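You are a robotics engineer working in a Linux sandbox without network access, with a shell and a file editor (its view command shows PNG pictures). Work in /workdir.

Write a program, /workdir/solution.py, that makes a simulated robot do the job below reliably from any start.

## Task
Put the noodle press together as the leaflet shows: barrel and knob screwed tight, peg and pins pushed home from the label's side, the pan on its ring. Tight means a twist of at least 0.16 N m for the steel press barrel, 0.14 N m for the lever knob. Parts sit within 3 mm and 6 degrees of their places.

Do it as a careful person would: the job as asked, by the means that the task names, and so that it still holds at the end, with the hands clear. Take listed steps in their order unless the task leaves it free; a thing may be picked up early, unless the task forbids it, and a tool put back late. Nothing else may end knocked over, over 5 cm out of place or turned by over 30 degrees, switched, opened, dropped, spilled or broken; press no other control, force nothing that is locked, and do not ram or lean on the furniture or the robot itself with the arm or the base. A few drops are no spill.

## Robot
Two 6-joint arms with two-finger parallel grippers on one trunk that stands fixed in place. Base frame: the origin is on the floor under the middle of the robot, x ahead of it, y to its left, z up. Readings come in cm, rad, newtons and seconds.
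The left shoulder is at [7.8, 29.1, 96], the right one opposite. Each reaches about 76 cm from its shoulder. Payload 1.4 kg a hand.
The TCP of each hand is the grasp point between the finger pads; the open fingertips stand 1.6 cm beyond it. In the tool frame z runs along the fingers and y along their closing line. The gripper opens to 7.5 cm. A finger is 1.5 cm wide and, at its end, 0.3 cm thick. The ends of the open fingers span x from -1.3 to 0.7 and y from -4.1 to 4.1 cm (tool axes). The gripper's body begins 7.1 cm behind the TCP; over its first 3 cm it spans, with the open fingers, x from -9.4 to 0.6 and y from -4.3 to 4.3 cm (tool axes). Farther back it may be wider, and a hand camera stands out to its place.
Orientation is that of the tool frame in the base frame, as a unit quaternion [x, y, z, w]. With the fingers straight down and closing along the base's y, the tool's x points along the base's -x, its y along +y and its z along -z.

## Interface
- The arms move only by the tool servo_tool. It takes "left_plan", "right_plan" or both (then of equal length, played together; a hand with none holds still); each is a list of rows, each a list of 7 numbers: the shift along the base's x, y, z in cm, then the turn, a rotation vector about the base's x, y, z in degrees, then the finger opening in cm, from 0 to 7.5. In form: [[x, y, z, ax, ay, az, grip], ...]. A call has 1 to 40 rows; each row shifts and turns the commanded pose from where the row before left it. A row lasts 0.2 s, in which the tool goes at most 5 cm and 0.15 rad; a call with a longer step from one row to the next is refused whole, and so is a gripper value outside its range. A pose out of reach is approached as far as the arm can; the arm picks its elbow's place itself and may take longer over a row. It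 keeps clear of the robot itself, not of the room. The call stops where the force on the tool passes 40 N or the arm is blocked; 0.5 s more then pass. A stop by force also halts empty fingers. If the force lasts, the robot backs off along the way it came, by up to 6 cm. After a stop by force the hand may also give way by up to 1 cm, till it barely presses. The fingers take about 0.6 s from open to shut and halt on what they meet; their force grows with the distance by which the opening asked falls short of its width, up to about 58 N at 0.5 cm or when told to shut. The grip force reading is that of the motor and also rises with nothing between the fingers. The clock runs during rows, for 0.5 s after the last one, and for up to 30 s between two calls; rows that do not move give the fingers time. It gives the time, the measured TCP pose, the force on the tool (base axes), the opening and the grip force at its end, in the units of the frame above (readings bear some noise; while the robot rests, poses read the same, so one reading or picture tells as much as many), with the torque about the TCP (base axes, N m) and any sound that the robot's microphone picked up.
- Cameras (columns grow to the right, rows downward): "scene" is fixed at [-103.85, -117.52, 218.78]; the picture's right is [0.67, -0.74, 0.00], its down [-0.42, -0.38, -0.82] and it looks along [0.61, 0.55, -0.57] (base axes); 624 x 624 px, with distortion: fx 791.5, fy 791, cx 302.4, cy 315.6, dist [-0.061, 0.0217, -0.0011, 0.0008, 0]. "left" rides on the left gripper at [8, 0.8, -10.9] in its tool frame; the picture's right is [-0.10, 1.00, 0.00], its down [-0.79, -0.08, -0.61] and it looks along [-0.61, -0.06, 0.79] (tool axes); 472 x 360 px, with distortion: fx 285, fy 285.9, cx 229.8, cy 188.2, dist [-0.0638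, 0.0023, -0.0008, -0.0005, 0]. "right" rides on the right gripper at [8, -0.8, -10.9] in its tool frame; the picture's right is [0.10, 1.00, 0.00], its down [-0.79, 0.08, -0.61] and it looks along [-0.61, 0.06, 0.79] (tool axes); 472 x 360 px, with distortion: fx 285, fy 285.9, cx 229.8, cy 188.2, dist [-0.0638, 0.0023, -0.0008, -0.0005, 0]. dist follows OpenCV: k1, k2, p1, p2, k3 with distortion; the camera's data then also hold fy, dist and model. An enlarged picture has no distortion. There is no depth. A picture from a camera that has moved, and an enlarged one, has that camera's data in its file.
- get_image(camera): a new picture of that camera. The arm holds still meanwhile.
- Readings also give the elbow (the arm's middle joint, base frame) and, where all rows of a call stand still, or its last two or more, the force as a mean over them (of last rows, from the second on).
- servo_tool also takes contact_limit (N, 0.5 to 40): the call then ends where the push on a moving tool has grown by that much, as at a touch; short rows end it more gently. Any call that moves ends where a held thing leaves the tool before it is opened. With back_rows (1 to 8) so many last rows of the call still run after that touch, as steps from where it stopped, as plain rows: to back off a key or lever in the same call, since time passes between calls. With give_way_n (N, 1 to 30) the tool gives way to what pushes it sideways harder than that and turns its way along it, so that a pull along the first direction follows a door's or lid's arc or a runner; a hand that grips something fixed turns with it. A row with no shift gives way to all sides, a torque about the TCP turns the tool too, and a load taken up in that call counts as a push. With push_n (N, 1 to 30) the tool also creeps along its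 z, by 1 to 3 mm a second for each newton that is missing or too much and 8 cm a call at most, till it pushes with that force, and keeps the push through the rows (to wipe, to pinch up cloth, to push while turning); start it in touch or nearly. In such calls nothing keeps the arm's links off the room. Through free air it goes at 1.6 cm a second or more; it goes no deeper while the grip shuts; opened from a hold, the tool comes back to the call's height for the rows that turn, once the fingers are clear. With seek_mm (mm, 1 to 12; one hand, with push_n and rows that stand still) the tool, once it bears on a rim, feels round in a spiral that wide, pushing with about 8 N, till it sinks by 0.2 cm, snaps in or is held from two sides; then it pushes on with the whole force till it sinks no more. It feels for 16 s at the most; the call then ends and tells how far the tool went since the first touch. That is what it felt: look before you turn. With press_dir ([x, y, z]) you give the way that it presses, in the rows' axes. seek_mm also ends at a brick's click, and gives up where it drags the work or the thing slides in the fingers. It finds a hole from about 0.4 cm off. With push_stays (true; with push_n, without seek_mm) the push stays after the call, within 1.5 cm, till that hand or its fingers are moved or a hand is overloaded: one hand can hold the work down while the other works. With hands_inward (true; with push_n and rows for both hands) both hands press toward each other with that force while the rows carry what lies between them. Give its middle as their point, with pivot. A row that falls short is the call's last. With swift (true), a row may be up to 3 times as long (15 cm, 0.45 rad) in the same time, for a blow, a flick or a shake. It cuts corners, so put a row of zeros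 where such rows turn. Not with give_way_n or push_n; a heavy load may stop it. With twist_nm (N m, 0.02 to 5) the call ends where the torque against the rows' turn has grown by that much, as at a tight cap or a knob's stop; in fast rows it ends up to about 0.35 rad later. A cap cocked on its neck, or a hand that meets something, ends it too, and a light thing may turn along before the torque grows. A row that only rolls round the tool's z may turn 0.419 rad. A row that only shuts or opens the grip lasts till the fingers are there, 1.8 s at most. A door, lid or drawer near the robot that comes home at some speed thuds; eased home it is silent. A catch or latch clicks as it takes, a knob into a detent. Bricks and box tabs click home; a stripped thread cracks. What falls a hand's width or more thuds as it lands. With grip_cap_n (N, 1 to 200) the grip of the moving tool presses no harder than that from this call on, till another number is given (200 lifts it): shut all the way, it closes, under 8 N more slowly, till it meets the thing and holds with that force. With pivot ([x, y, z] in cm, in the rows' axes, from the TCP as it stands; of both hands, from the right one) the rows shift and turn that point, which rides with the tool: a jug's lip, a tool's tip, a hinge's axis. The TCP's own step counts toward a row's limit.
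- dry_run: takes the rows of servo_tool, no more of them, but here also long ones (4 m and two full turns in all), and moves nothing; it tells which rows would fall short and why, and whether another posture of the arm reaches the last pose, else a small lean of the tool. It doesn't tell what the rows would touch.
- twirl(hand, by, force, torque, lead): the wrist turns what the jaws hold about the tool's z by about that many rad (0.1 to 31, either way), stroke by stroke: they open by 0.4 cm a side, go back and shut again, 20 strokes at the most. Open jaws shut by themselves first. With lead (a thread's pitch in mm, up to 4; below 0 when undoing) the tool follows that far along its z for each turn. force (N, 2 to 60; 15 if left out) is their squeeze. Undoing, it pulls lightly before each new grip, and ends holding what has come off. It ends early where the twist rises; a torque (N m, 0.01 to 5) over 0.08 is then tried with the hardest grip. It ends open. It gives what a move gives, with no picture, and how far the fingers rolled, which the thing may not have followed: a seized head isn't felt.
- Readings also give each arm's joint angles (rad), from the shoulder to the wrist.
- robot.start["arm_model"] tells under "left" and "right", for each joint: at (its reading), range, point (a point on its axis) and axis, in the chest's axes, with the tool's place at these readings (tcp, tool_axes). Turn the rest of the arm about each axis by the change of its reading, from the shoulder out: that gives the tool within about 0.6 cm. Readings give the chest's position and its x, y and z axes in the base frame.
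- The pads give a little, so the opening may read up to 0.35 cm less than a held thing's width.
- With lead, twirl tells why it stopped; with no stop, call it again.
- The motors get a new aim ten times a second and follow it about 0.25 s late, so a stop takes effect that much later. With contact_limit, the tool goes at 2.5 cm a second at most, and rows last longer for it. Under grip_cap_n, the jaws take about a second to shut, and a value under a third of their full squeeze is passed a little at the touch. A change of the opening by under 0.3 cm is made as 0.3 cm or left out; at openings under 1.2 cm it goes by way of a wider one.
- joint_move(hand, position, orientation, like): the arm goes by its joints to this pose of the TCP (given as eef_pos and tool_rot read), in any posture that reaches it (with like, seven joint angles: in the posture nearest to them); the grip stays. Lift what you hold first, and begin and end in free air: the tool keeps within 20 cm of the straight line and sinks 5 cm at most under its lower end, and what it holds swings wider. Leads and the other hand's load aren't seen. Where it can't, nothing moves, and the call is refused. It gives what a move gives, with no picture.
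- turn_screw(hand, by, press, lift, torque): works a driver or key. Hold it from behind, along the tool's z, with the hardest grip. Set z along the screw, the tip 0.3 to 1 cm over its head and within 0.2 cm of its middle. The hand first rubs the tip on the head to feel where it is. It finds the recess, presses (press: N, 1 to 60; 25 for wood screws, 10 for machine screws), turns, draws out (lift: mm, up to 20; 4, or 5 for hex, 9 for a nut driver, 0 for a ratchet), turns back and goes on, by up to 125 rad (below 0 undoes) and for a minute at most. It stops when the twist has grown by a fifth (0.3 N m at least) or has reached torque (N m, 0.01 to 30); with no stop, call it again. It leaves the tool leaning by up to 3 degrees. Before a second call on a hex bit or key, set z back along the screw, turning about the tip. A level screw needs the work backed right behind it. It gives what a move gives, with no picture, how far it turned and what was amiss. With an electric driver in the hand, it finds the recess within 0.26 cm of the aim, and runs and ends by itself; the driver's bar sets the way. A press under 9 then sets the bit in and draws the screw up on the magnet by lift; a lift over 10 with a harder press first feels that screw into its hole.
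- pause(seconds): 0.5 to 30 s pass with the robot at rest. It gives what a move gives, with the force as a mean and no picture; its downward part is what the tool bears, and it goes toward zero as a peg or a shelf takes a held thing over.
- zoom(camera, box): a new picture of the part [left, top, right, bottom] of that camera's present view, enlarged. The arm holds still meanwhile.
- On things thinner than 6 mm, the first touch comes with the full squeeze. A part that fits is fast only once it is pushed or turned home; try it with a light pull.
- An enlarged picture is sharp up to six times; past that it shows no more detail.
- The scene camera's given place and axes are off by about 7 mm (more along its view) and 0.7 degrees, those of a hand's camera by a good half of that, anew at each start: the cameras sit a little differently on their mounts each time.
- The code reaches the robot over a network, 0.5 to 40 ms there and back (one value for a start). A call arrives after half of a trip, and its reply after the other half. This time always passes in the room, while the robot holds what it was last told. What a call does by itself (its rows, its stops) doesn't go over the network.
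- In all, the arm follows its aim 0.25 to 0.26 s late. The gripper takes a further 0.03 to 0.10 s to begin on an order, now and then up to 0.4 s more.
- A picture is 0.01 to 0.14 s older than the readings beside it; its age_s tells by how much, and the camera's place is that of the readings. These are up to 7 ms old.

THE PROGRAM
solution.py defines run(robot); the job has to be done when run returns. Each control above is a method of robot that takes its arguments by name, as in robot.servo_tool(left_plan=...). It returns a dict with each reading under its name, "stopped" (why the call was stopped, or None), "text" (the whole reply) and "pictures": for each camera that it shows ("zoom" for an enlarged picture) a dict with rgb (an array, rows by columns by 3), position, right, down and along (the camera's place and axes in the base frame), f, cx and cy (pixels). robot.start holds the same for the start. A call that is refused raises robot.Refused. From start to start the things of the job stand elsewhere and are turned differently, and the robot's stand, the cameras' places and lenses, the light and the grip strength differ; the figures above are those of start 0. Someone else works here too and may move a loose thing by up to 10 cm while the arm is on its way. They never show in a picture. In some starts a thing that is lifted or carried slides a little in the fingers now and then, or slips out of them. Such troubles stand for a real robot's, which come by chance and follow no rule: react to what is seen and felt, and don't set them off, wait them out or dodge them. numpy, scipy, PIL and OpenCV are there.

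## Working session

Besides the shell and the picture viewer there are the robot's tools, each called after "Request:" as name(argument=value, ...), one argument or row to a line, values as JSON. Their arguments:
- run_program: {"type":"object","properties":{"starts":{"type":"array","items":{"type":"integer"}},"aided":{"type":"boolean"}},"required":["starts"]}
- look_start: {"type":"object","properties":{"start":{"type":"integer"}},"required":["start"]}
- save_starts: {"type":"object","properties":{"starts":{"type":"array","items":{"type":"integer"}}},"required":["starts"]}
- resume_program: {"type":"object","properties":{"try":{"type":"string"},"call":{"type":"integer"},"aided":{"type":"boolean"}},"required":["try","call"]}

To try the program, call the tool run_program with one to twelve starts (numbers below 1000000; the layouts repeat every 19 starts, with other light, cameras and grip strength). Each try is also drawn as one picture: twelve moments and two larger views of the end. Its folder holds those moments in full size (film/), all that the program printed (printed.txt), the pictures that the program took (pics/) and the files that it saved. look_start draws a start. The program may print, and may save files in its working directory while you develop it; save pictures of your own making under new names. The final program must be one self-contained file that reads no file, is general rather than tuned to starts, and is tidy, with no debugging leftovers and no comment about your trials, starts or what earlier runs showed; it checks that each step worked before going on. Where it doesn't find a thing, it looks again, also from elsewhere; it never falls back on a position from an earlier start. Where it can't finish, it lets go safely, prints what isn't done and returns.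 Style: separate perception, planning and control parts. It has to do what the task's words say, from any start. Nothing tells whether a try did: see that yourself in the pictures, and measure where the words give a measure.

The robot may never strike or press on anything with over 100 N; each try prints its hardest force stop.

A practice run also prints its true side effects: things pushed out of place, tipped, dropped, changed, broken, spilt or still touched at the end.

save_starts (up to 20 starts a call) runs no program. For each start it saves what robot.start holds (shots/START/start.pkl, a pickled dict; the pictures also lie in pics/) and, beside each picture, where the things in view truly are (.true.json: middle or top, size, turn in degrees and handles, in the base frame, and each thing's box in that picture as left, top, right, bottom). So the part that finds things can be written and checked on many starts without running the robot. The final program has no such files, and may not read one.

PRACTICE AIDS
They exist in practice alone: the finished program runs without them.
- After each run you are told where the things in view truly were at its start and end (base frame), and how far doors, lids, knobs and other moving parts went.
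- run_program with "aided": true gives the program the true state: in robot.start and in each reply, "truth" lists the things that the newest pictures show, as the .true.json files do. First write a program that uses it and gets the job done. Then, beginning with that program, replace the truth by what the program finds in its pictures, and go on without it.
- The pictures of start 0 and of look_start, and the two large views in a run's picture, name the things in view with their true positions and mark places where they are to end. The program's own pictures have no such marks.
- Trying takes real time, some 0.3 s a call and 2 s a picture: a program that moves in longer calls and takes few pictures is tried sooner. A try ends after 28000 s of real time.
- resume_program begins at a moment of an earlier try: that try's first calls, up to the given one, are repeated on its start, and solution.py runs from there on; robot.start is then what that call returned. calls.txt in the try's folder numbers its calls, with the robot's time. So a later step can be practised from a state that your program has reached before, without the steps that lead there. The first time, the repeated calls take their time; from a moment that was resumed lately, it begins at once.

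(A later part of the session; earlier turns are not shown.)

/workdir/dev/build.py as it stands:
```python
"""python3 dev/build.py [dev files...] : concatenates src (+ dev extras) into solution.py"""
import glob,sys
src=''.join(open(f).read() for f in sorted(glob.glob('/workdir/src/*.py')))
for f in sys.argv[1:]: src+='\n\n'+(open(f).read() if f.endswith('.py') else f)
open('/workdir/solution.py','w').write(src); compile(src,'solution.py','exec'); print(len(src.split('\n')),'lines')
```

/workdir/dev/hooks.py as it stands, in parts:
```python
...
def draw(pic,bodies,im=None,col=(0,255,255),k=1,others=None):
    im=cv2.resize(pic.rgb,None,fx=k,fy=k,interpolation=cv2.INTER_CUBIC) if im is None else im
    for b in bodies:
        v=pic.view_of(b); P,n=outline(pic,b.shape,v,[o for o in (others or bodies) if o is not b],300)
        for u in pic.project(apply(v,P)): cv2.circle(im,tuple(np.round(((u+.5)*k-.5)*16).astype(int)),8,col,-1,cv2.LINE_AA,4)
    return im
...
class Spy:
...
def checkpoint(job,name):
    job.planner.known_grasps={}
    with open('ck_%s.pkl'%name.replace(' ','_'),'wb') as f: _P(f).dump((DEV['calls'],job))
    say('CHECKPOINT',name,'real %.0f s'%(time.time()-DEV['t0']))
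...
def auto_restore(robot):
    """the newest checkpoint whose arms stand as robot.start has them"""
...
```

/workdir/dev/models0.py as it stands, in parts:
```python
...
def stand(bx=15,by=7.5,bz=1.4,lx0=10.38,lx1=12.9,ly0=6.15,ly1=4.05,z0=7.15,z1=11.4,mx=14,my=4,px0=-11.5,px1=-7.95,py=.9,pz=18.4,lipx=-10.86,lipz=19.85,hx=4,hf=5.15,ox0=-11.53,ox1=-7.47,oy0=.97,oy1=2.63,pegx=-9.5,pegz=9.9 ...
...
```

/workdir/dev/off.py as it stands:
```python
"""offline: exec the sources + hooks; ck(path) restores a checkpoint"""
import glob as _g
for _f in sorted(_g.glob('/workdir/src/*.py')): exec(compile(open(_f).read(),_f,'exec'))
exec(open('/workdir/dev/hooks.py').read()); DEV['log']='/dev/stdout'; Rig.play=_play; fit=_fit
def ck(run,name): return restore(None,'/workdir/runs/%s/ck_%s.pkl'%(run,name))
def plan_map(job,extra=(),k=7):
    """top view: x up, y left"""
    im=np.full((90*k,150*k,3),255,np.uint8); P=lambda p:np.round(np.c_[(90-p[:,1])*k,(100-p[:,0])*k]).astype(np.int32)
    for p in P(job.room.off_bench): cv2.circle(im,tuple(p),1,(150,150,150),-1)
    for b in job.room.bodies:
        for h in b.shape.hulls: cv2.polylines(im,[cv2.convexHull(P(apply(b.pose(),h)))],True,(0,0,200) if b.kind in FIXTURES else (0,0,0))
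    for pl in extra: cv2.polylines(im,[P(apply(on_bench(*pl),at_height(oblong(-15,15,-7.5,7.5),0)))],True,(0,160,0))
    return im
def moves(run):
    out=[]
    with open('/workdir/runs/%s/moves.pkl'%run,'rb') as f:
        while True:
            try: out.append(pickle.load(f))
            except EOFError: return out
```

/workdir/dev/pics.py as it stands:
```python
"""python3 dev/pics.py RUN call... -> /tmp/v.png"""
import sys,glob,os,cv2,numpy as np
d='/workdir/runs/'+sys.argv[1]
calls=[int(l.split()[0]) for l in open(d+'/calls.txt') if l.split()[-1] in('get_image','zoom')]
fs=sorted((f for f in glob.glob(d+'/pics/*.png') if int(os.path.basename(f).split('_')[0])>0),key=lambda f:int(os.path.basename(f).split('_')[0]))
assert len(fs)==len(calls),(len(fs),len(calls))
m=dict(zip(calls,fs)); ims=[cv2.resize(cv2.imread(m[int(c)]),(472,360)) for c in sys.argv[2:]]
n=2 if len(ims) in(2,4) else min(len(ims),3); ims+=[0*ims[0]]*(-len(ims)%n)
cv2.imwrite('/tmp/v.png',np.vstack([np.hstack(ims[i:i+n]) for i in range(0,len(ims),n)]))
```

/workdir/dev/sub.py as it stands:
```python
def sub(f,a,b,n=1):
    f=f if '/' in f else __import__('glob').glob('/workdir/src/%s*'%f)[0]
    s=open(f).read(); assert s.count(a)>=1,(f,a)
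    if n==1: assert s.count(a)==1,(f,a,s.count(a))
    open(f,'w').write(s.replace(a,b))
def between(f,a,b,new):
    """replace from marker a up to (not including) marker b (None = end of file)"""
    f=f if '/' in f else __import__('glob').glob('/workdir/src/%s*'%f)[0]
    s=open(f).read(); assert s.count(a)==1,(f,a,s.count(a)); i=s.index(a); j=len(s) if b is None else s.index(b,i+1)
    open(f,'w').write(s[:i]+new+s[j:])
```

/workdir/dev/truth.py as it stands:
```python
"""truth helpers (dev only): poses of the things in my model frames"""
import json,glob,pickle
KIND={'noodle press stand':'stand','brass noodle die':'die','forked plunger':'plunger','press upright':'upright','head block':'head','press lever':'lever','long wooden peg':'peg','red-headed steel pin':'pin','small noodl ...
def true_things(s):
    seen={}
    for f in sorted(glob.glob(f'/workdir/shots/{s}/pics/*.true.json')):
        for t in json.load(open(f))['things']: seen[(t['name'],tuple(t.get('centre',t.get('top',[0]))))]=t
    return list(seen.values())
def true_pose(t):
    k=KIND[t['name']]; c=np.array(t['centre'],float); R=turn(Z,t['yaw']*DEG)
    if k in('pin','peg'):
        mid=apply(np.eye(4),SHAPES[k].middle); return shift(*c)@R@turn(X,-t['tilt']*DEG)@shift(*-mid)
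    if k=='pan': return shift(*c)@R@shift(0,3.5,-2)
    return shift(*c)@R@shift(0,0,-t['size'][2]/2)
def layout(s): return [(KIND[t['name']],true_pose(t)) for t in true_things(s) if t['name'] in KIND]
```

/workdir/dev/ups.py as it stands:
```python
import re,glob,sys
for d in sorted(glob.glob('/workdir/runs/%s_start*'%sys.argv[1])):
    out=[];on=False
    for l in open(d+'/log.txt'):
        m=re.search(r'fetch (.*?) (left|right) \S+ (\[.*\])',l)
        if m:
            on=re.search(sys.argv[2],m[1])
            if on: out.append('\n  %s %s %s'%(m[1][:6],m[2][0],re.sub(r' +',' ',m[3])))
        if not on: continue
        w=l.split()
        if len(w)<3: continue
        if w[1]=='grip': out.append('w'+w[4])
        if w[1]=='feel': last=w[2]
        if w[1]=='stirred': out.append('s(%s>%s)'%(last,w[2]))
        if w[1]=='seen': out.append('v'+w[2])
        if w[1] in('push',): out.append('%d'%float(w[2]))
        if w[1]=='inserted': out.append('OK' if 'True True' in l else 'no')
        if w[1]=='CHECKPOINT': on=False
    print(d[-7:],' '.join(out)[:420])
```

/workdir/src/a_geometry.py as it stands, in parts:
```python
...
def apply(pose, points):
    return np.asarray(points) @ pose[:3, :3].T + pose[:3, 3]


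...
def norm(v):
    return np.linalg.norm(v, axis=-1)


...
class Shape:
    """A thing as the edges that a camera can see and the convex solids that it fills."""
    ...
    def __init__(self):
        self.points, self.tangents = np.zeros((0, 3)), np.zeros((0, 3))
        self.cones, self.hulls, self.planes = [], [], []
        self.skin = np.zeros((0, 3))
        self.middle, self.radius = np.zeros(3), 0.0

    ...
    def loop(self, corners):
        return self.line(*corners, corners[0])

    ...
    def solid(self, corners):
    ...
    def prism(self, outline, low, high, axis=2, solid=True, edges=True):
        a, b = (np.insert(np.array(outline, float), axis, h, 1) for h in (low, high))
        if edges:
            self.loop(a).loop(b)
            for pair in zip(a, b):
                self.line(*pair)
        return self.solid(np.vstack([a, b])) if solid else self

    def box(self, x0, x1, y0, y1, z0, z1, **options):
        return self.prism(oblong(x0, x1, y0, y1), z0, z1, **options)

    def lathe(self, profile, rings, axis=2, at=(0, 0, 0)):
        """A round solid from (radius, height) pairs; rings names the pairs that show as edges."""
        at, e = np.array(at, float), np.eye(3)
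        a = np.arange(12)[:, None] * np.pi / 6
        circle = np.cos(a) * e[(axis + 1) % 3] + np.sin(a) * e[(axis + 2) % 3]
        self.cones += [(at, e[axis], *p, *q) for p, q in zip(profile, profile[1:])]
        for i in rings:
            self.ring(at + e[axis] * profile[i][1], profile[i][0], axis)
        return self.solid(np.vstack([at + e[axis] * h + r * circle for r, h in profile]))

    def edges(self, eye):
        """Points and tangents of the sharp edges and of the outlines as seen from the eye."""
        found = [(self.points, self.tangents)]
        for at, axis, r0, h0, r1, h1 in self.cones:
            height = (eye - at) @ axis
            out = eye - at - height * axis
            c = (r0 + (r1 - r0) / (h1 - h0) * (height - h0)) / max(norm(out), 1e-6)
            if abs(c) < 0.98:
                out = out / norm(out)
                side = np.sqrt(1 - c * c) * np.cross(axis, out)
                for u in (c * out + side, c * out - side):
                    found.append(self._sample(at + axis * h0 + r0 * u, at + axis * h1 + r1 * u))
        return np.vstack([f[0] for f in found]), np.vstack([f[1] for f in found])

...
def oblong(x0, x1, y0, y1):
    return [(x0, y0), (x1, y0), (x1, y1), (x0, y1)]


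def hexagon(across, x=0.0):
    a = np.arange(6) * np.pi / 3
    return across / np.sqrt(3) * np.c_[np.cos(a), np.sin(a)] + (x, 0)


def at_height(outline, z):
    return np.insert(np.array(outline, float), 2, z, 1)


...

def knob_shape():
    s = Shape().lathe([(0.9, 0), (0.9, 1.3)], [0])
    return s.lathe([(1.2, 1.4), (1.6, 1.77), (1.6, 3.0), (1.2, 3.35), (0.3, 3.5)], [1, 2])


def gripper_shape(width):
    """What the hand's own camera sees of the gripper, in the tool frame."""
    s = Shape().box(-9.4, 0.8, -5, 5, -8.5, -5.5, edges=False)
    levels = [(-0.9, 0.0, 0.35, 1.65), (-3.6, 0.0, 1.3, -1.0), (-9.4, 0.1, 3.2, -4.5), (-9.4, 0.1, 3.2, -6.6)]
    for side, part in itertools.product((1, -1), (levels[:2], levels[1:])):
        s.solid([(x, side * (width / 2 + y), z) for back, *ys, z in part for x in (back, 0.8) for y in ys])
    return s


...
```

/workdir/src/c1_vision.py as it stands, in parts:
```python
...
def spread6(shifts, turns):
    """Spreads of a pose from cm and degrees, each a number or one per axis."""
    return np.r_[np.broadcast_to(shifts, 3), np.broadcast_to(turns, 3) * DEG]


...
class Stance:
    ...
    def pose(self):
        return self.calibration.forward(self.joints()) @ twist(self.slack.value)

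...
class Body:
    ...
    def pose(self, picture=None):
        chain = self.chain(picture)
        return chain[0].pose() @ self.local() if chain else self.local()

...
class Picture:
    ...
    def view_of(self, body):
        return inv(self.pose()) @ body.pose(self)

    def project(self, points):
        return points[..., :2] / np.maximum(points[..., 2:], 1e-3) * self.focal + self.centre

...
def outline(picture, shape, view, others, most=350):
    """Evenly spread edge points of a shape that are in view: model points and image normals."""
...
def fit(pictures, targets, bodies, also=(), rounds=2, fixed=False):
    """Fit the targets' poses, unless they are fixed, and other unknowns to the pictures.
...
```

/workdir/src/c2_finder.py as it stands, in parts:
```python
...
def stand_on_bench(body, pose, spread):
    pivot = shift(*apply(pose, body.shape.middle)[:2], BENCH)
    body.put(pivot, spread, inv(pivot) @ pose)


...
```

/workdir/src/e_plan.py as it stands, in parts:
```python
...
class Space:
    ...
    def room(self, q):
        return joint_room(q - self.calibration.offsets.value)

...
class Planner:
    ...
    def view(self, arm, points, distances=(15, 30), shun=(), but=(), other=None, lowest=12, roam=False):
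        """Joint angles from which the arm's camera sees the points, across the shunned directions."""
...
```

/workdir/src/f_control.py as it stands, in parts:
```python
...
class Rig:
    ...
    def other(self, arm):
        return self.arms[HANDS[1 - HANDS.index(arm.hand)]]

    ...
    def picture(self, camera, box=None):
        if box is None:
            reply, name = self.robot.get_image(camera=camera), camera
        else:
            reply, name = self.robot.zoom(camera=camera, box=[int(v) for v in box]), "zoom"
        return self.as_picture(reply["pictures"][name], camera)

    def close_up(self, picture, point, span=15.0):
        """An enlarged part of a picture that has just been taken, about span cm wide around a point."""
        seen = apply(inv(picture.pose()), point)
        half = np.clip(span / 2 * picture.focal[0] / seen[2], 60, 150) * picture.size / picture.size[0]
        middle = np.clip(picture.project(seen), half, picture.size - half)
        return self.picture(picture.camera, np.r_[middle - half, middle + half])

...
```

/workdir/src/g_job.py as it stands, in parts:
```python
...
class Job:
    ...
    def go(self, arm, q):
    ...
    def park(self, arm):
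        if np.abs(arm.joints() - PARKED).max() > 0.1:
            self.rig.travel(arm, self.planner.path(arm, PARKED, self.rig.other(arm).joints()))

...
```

View /tmp/v.png

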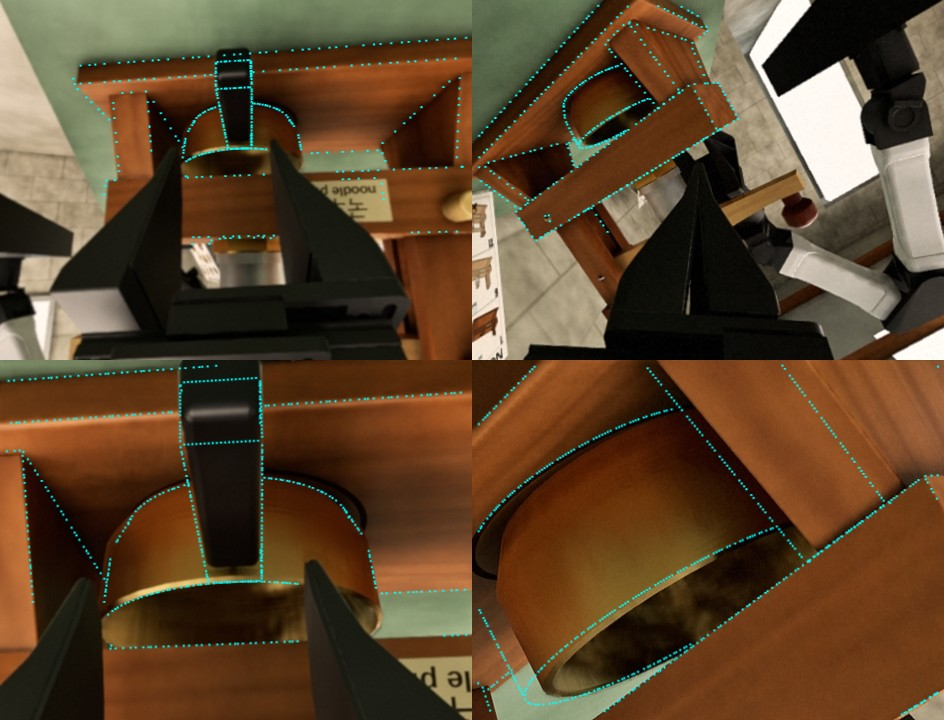

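```bash
cd /workdir
grep "CHECKPOINT \(cal\|stand\)" runs/035_start6[78]/log.txt; cat > dev/exp5.py <<'E'
def run(robot):
    robot=Spy(robot); job=auto_restore(robot); room=job.room; S=room.stand.pose()
    pan=next(b for b in room.bodies if b.kind=='pan'); out={'pan':[],'ring':[]}
    for hand,name,pts,n,low in (('left','pan',apply(pan.pose(),[(0,-2,4.2),(0,-11,4.2)]),7,10),('left','ring',apply(S,[(4,-4,1.8),(0,0,1.8),(8,0,1.8),(4,0,1.8)]),4,20),('right','ring',apply(S,[(4,4,1.8),(0,0,1.8),(8,0,1.8),(4,0,1.8)]),4,20)):
        arm=job.arms[hand]; job.park(job.rig.other(arm)); arm.grip=0.0; shun=[]
        for i in range(n):
            job.go(arm,job.planner.view(arm,pts,(18,34),shun[-2:]+[0.7*Z]*(i%2),lowest=low))
            p=job.rig.picture(hand); out[name]+=[p,job.rig.close_up(p,pts.mean(0),22 if name=='pan' else 18)]; shun.append(p.pose()[:3,2])
    job.shots=out; checkpoint(job,'shots')
E
python3 dev/build.py dev/hooks.py dev/exp5.py
```

```text
runs/035_start67/log.txt:[73] CHECKPOINT cal real 238 s
runs/035_start67/log.txt:[139] CHECKPOINT stand real 376 s
runs/035_start68/log.txt:[72] CHECKPOINT cal real 265 s
runs/035_start68/log.txt:[128] CHECKPOINT stand real 360 s
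2951 lines
```

Request:
resume_program(
  try="035_start67",
  call=139,
)

```text
start 67: the program ran to its end; ended at 364 s after 51 calls; force stops 0; side effects: none; picture: runs/036_start67/film.png
truly, at the start (base frame, cm): noodle press stand middle [53.1, 27.5, 83.9], turned 90.0 degrees; brass noodle die middle [31.7, 48.5, 75.2], turned -51.0 degrees; forked plunger middle [63.6, 47.4, 79.0], turned 168.0 degrees; press upright middle [40.0, 9.2, 82.5], turned 103.0 degrees; press upright middle [54.6, -24.5, 82.5], turned 16.0 degrees; head block middle [63.7, -16.4, 74.9], turned -133.0 degrees; press lever middle [27.2, 18.1, 75.3], turned -90.0 degrees; long wooden peg middle [34.9, 4.3, 74.6], turned 93.0 degrees; red-headed steel pin middle [36.9, -7.7, 75.6], turned -83.0 degrees; red-headed steel pin middle [37.7, -20.0, 74.6], turned 109.0 degrees; small noodle pan middle [50.0, 58.2, 76.0], turned -89.0 degrees; steel press barrel middle [39.1, 32.8, 76.5], turned 110.0 degrees; lever knob middle [47.2, -16.0, 75.7], turned -63.0 degrees; pin rest middle [37.4, -7.7, 75.0], turned -83.0 degrees; slotted block middle [52.0, -2.0, 75.3], turned -90.0 degrees
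truly, at the end (base frame, cm): noodle press stand middle [42.6, 23.4, 83.9], turned -156.0 degrees; brass noodle die middle [31.7, 48.5, 75.2], turned -51.0 degrees; forked plunger middle [63.6, 47.4, 79.0], turned 168.0 degrees; press upright middle [42.0, 72.3, 82.5], turned -118.0 degrees; press upright middle [54.6, -24.5, 82.5], turned 16.0 degrees; head block middle [63.7, -16.4, 74.9], turned -133.0 degrees; press lever middle [33.7, 59.6, 75.3], turned -60.0 degrees; long wooden peg middle [34.9, 4.3, 74.6], turned 93.0 degrees; red-headed steel pin middle [36.9, -7.7, 75.6], turned -83.0 degrees; red-headed steel pin middle [37.7, -20.0, 74.6], turned 109.0 degrees; small noodle pan middle [50.0, 58.2, 76.0], turned -89.0 degrees; steel press barrel middle [30.7, -16.1, 76.5], turned -11.0 degrees; slotted block middle [52.0, -2.0, 75.3], turned -90.0 degrees; pin rest middle [37.4, -7.7, 75.0], turned -83.0 degrees; noodle press leaflet middle [75.6, 17.6, 87.3], turned -94.0 degrees
```

```bash
cd /workdir && cat > /tmp/k2.py <<'E'
exec(open('/workdir/dev/off.py').read())
job=ck('036_start67','shots'); room=job.room; pan=next(b for b in room.bodies if b.kind=='pan'); st=room.stand
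def slacks(ps):
    out=[]
    for p in ps:
        if p.stance.slack not in out: out.append(p.stance.slack); p.stance.slack.spread=spread6(.15,.25)
    return out
ps=job.shots['pan']; stand_on_bench(pan,pan.pose(),spread6((.4,.4,.2),(.3,.3,2)))
print(fit(ps,[pan],room.bodies,slacks(ps)).values(),pan.error.value)
rs=job.shots['ring']; stand_on_bench(st,st.pose(),spread6((.4,.4,.2),(.3,.3,2)))
print(fit(rs,[st],room.bodies,slacks(rs)).values(),st.error.value)
def show(ps,b):
    ims=[]
    for p in ps:
        im=(255*(p.rgb/255)**.7).astype(np.uint8); ims.append(cv2.resize(draw(p,[b],im=im,others=room.bodies),(472,360)))
    ims+=[0*ims[0]]*(-len(ims)%3)
    cv2.imwrite('/tmp/v.png',np.vstack([np.hstack(ims[i:i+3]) for i in range(0,len(ims),3)])[...,::-1])
if __name__=='__main__':
    import sys
    print(ps[1].rgb.shape)
    show(ps[1::2][:6],pan) if sys.argv[1]=='pan' else show([rs[i] for i in (1,3,5,9,11,13)],st)
E
python3 /tmp/k2.py pan
```

```text
dict_values([(0.5701202170048429, 4740)]) [ 0.36  0.15 -0.18  0.   -0.01 -0.  ]
dict_values([(0.6691399819332204, 5041)]) [-0.02  0.15  0.01  0.   -0.   -0.  ]
(357, 472, 3)
```

View /tmp/v.png

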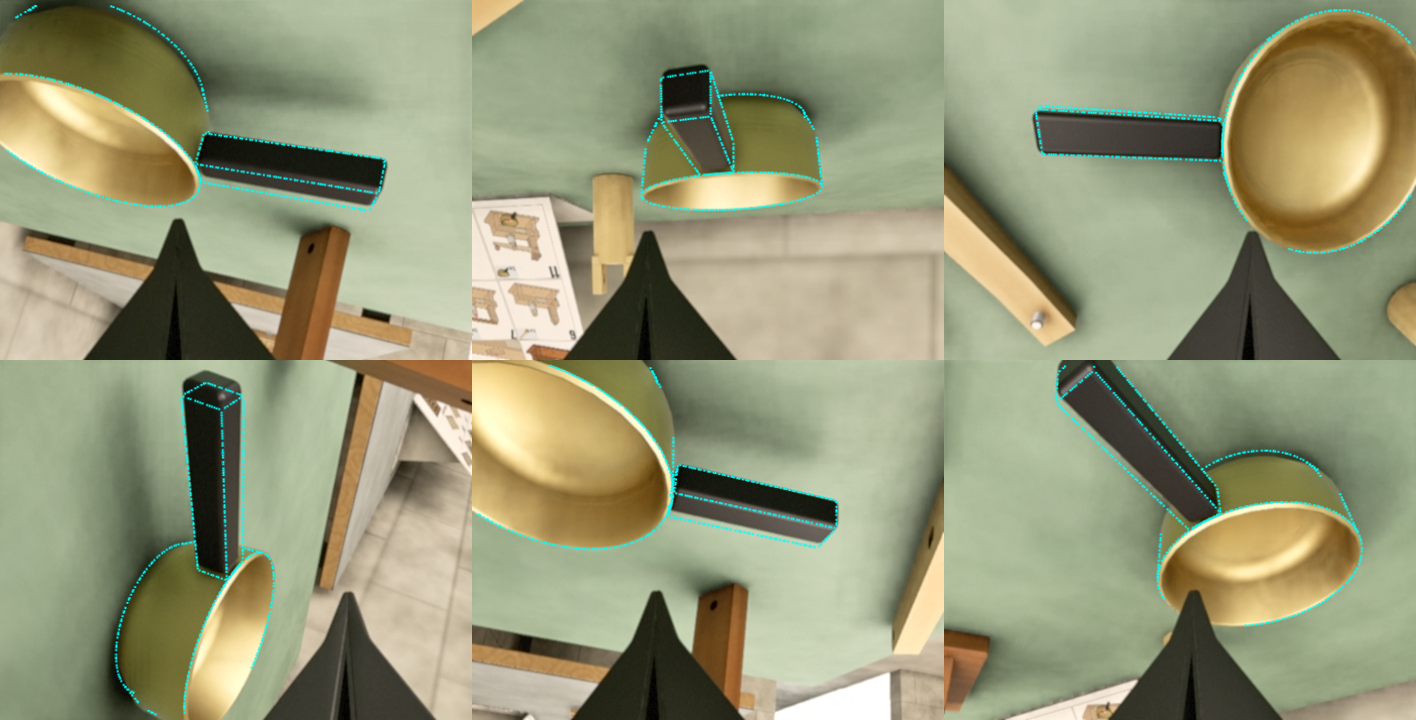

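```bash
cd /workdir && python3 - <<'E'
exec(open('dev/sub.py').read())
sub('a_','self.cones, self.hulls, self.planes = [], [], []','self.cones, self.bends, self.hulls, self.planes = [], [], [], []')
sub('a_','''rings names the pairs that show as edges."""''','''rings names the pairs that show as sharp edges."""''')
sub('a_','''        return self.solid(np.vstack([at + e[axis] * h + r * circle for r, h in profile]))
''','''        normals = np.diff([(0, profile[0][1]), *profile, (0, profile[-1][1])], axis=0)[:, ::-1] * (1, -1)
        for i in bends:
            ring = Shape().ring(at + e[axis] * profile[i][1], profile[i][0], axis)
            out = np.cross(ring.tangents, e[axis])
            self.bends.append((ring, np.array([radial * out + axial * e[axis] for radial, axial in normals[i:i + 2]])))
        return self.solid(np.vstack([at + e[axis] * h + r * circle for r, h in profile]))
''')
sub('a_','def lathe(self, profile, rings, axis=2, at=(0, 0, 0)):','def lathe(self, profile, rings, axis=2, at=(0, 0, 0), bends=()):')
sub('a_','''rings names the pairs that show as sharp edges."""''','''rings show as sharp edges, bends only in the outline."""''')
sub('a_','''        for at, axis, r0, h0, r1, h1 in self.cones:
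''','''        for ring, normals in self.bends:
            shows = ((eye - ring.points) * normals).sum(-1).prod(0) < 0
            found.append((ring.points[shows], ring.tangents[shows]))
        for at, axis, r0, h0, r1, h1 in self.cones:
''')
between('a_','def knob_shape','def gripper_shape','''def knob_shape():
    s = Shape().lathe([(0.9, 0), (0.9, 1.0)], [0])
    return s.lathe([(0.9, 1.0), (1.52, 1.53), (1.6, 1.72), (1.6, 2.78), (1.5, 2.97), (0.78, 3.5)], [], bends=range(1, 6))


''')
E
cat > /tmp/k3.py <<'E'
__name__='x'
exec(open('/tmp/k2.py').read())
from scipy.ndimage import map_coordinates, gaussian_filter
def score(ps,b,shape):
    tot=[];
    for p in ps:
        if not hasattr(p,'G'):
            L=gaussian_filter(np.log(p.rgb+20.),(.8,.8,0)); p.G=np.gradient(L,axis=(1,0))
        v=p.view_of(b); P,n=outline(p,shape,v,[o for o in room.bodies if o is not b],3000); u=p.project(apply(v,P)).astype(np.float32)
        g=sum(cv2.remap(p.G[k].astype(np.float32),u[None],None,cv2.INTER_LINEAR)[0]*n[:,k:k+1] for k in (0,1)); m=norm(g); tot.append(m/(m+.12))
    return np.concatenate(tot).mean()
def tune(ps,b,make,par,rounds=4):
    for it in range(rounds):
        b.shape=make(**par); stand_on_bench(b,b.pose(),spread6((.3,.3,.2),(.3,.3,2))); q=fit(ps,[b],room.bodies,slacks(ps))[b]
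        for k in par:
            ds=np.array([-.3,-.2,-.1,-.05,0,.05,.1,.2,.3]) if it<2 else np.array([-.06,-.03,0,.03,.06])
            sc=[score(ps[1::2],b,make(**{**par,k:par[k]+d})) for d in ds]; par[k]=round(par[k]+ds[np.argmax(sc)],2)
        print(q,round(max(sc),3),{k:float(v) for k,v in par.items()},b.pose()[:3,3],flush=True)
    b.shape=make(**par)
E
cat > /tmp/k4.py <<'E'
exec(open('/tmp/k3.py').read())
def make(r0,r1,h1,r2,h2,y0,y1,z0,z1,w): return Shape().lathe([(r0,0),(r1,h1),(r2,h2)],[2],bends=[0,1]).box(-w,w,y0,y1,z0,z1)
tune(ps,pan,make,dict(r0=4.0,r1=4.9,h1=1.0,r2=5.2,h2=3.95,y0=-12.2,y1=-5.2,z0=2.5,z1=3.7,w=.78))
show(ps[1::2][:6],pan)
E
python3 /tmp/k4.py
```

```text
dict_values([(0.5701202170048429, 4740)]) [ 0.36  0.15 -0.18  0.   -0.01 -0.  ]
dict_values([(0.6691399819332204, 5041)]) [-0.02  0.15  0.01  0.   -0.   -0.  ]
(0.6679725578379113, 4814) 0.671 {'r0': 4.05, 'r1': 4.85, 'h1': 1.0, 'r2': 5.2, 'h2': 3.95, 'y0': -12.4, 'y1': -5.25, 'z0': 2.55, 'z1': 3.65, 'w': 0.78} [53.06 58.51 73.89]
(0.6801151946565245, 4824) 0.674 {'r0': 4.05, 'r1': 4.85, 'h1': 1.0, 'r2': 5.2, 'h2': 3.95, 'y0': -12.4, 'y1': -5.25, 'z0': 2.5, 'z1': 3.65, 'w': 0.78} [53.05 58.51 73.9 ]
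(0.6970000603668982, 4840) 0.68 {'r0': 4.05, 'r1': 4.88, 'h1': 1.06, 'r2': 5.2, 'h2': 3.95, 'y0': -12.4, 'y1': -5.22, 'z0': 2.5, 'z1': 3.65, 'w': 0.78} [53.05 58.51 73.9 ]
(0.6983099067552608, 4825) 0.681 {'r0': 4.05, 'r1': 4.88, 'h1': 1.09, 'r2': 5.2, 'h2': 3.95, 'y0': -12.4, 'y1': -5.22, 'z0': 2.5, 'z1': 3.65, 'w': 0.78} [53.05 58.51 73.9 ]
```

View /tmp/v.png

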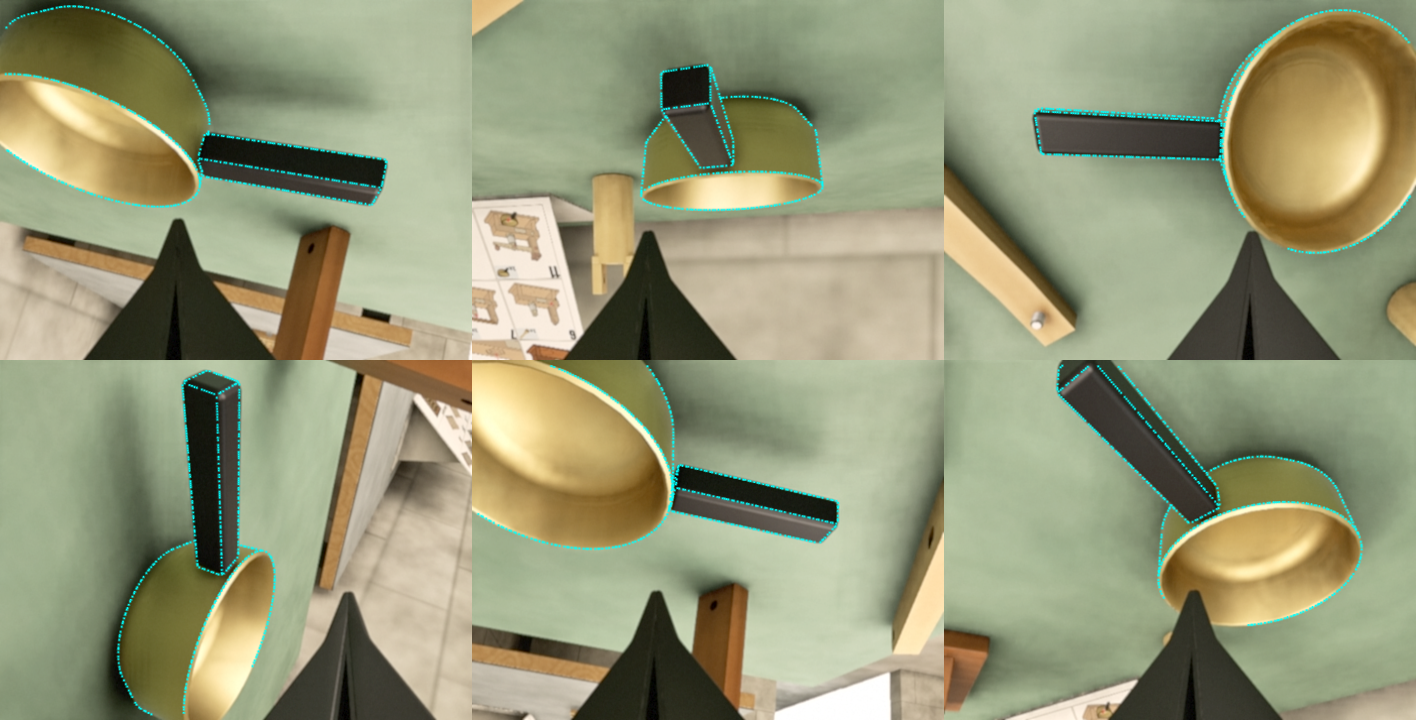

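```bash
cd /workdir && cat > /tmp/k5.py <<'E'
exec(open('/tmp/k3.py').read())
def make(bx,by,bz,ex,ey,ez,la,lb,li,lo,ri,ro,rx):
    s = Shape().box(-bx, bx, -by, by, 0, bz).box(-ex, ex, -ey, ey, ez, 11.4)
    s.box(-11.5, -7.95, -0.9, 0.9, 11.4, 18.4).box(-11.5, -10.86, -0.9, 0.9, 18.4, 19.85)
    s.loop(at_height(hexagon(5.15, 4), 11.4))
    s.loop([(-5.45, -4, 7.7), (1.6, -4, 7.7), (1.6, -4, 10.55), (-5.45, -4, 10.55)])
    s.ring((rx,0,1.6),ri).ring((rx,0,1.6),ro)
    for side in (1, -1):
        s.prism([(-la, 1.6), (la, 1.6), (lb, ez), (-lb, ez)], side * li, side * lo, axis=0)
        s.loop(at_height(oblong(-11.53, -7.47, side * 0.97, side * 2.63), 11.4))
        s.ring((-9.5, side * 4, 9.9), 0.43, axis=1)
    return s
tune(rs,st,make,dict(ri=4.2,ro=4.55,rx=4.0,bx=15,by=7.5,bz=1.4,ex=14,ey=4,ez=7.15,la=6.08,lb=4.05,li=10.38,lo=12.9),3)
show([rs[i] for i in (1,3,5,9,11,13)],st)
E
python3 /tmp/k5.py
```

```text
dict_values([(0.5701202170048429, 4740)]) [ 0.36  0.15 -0.18  0.   -0.01 -0.  ]
dict_values([(0.6691399819332204, 5041)]) [-0.02  0.15  0.01  0.   -0.   -0.  ]
(0.6054828486826069, 5996) 0.663 {'ri': 4.5, 'ro': 4.5, 'rx': 3.9, 'bx': 14.8, 'by': 7.5, 'bz': 1.4, 'ex': 14.0, 'ey': 4.05, 'ez': 7.15, 'la': 6.18, 'lb': 3.85, 'li': 10.38, 'lo': 13.2} [41.64 23.57 74.02]
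(0.7111390901544818, 5772) 0.688 {'ri': 4.5, 'ro': 4.5, 'rx': 3.9, 'bx': 14.7, 'by': 7.5, 'bz': 1.4, 'ex': 14.0, 'ey': 4.05, 'ez': 7.15, 'la': 6.23, 'lb': 3.8, 'li': 10.38, 'lo': 13.5} [41.63 23.56 74.03]
(0.7088224727817409, 5741) 0.684 {'ri': 4.5, 'ro': 4.5, 'rx': 3.9, 'bx': 14.7, 'by': 7.5, 'bz': 1.4, 'ex': 14.03, 'ey': 4.05, 'ez': 7.15, 'la': 6.26, 'lb': 3.8, 'li': 10.38, 'lo': 13.5} [41.66 23.57 74.03]
```

View /tmp/v.png

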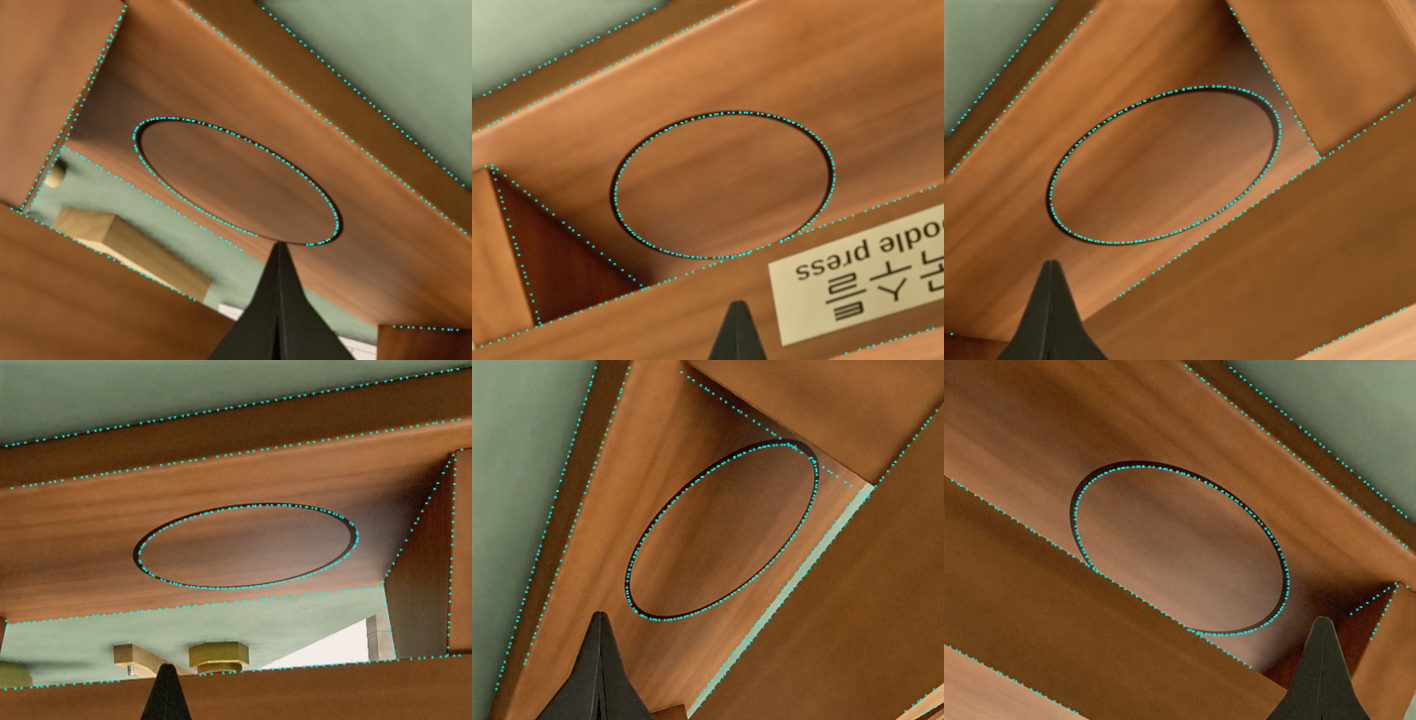

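```bash
cd /workdir && cat > /tmp/k6.py <<'E'
exec(open('/tmp/k3.py').read())
ims=[]
for i in (0,4,8,10):
    p=rs[i]; im=cv2.resize((255*(p.rgb/255)**.7).astype(np.uint8),None,fx=1.6,fy=1.6,interpolation=cv2.INTER_CUBIC); ims.append(draw(p,[st],im=im,k=1.6,others=room.bodies)[:440])
cv2.imwrite('/tmp/v.png',np.vstack([np.hstack(ims[:2]),np.hstack(ims[2:])])[...,::-1])
E
python3 /tmp/k6.py
```

```text
dict_values([(0.5701202170048429, 4740)]) [ 0.36  0.15 -0.18  0.   -0.01 -0.  ]
dict_values([(0.6691399819332204, 5041)]) [-0.02  0.15  0.01  0.   -0.   -0.  ]
```

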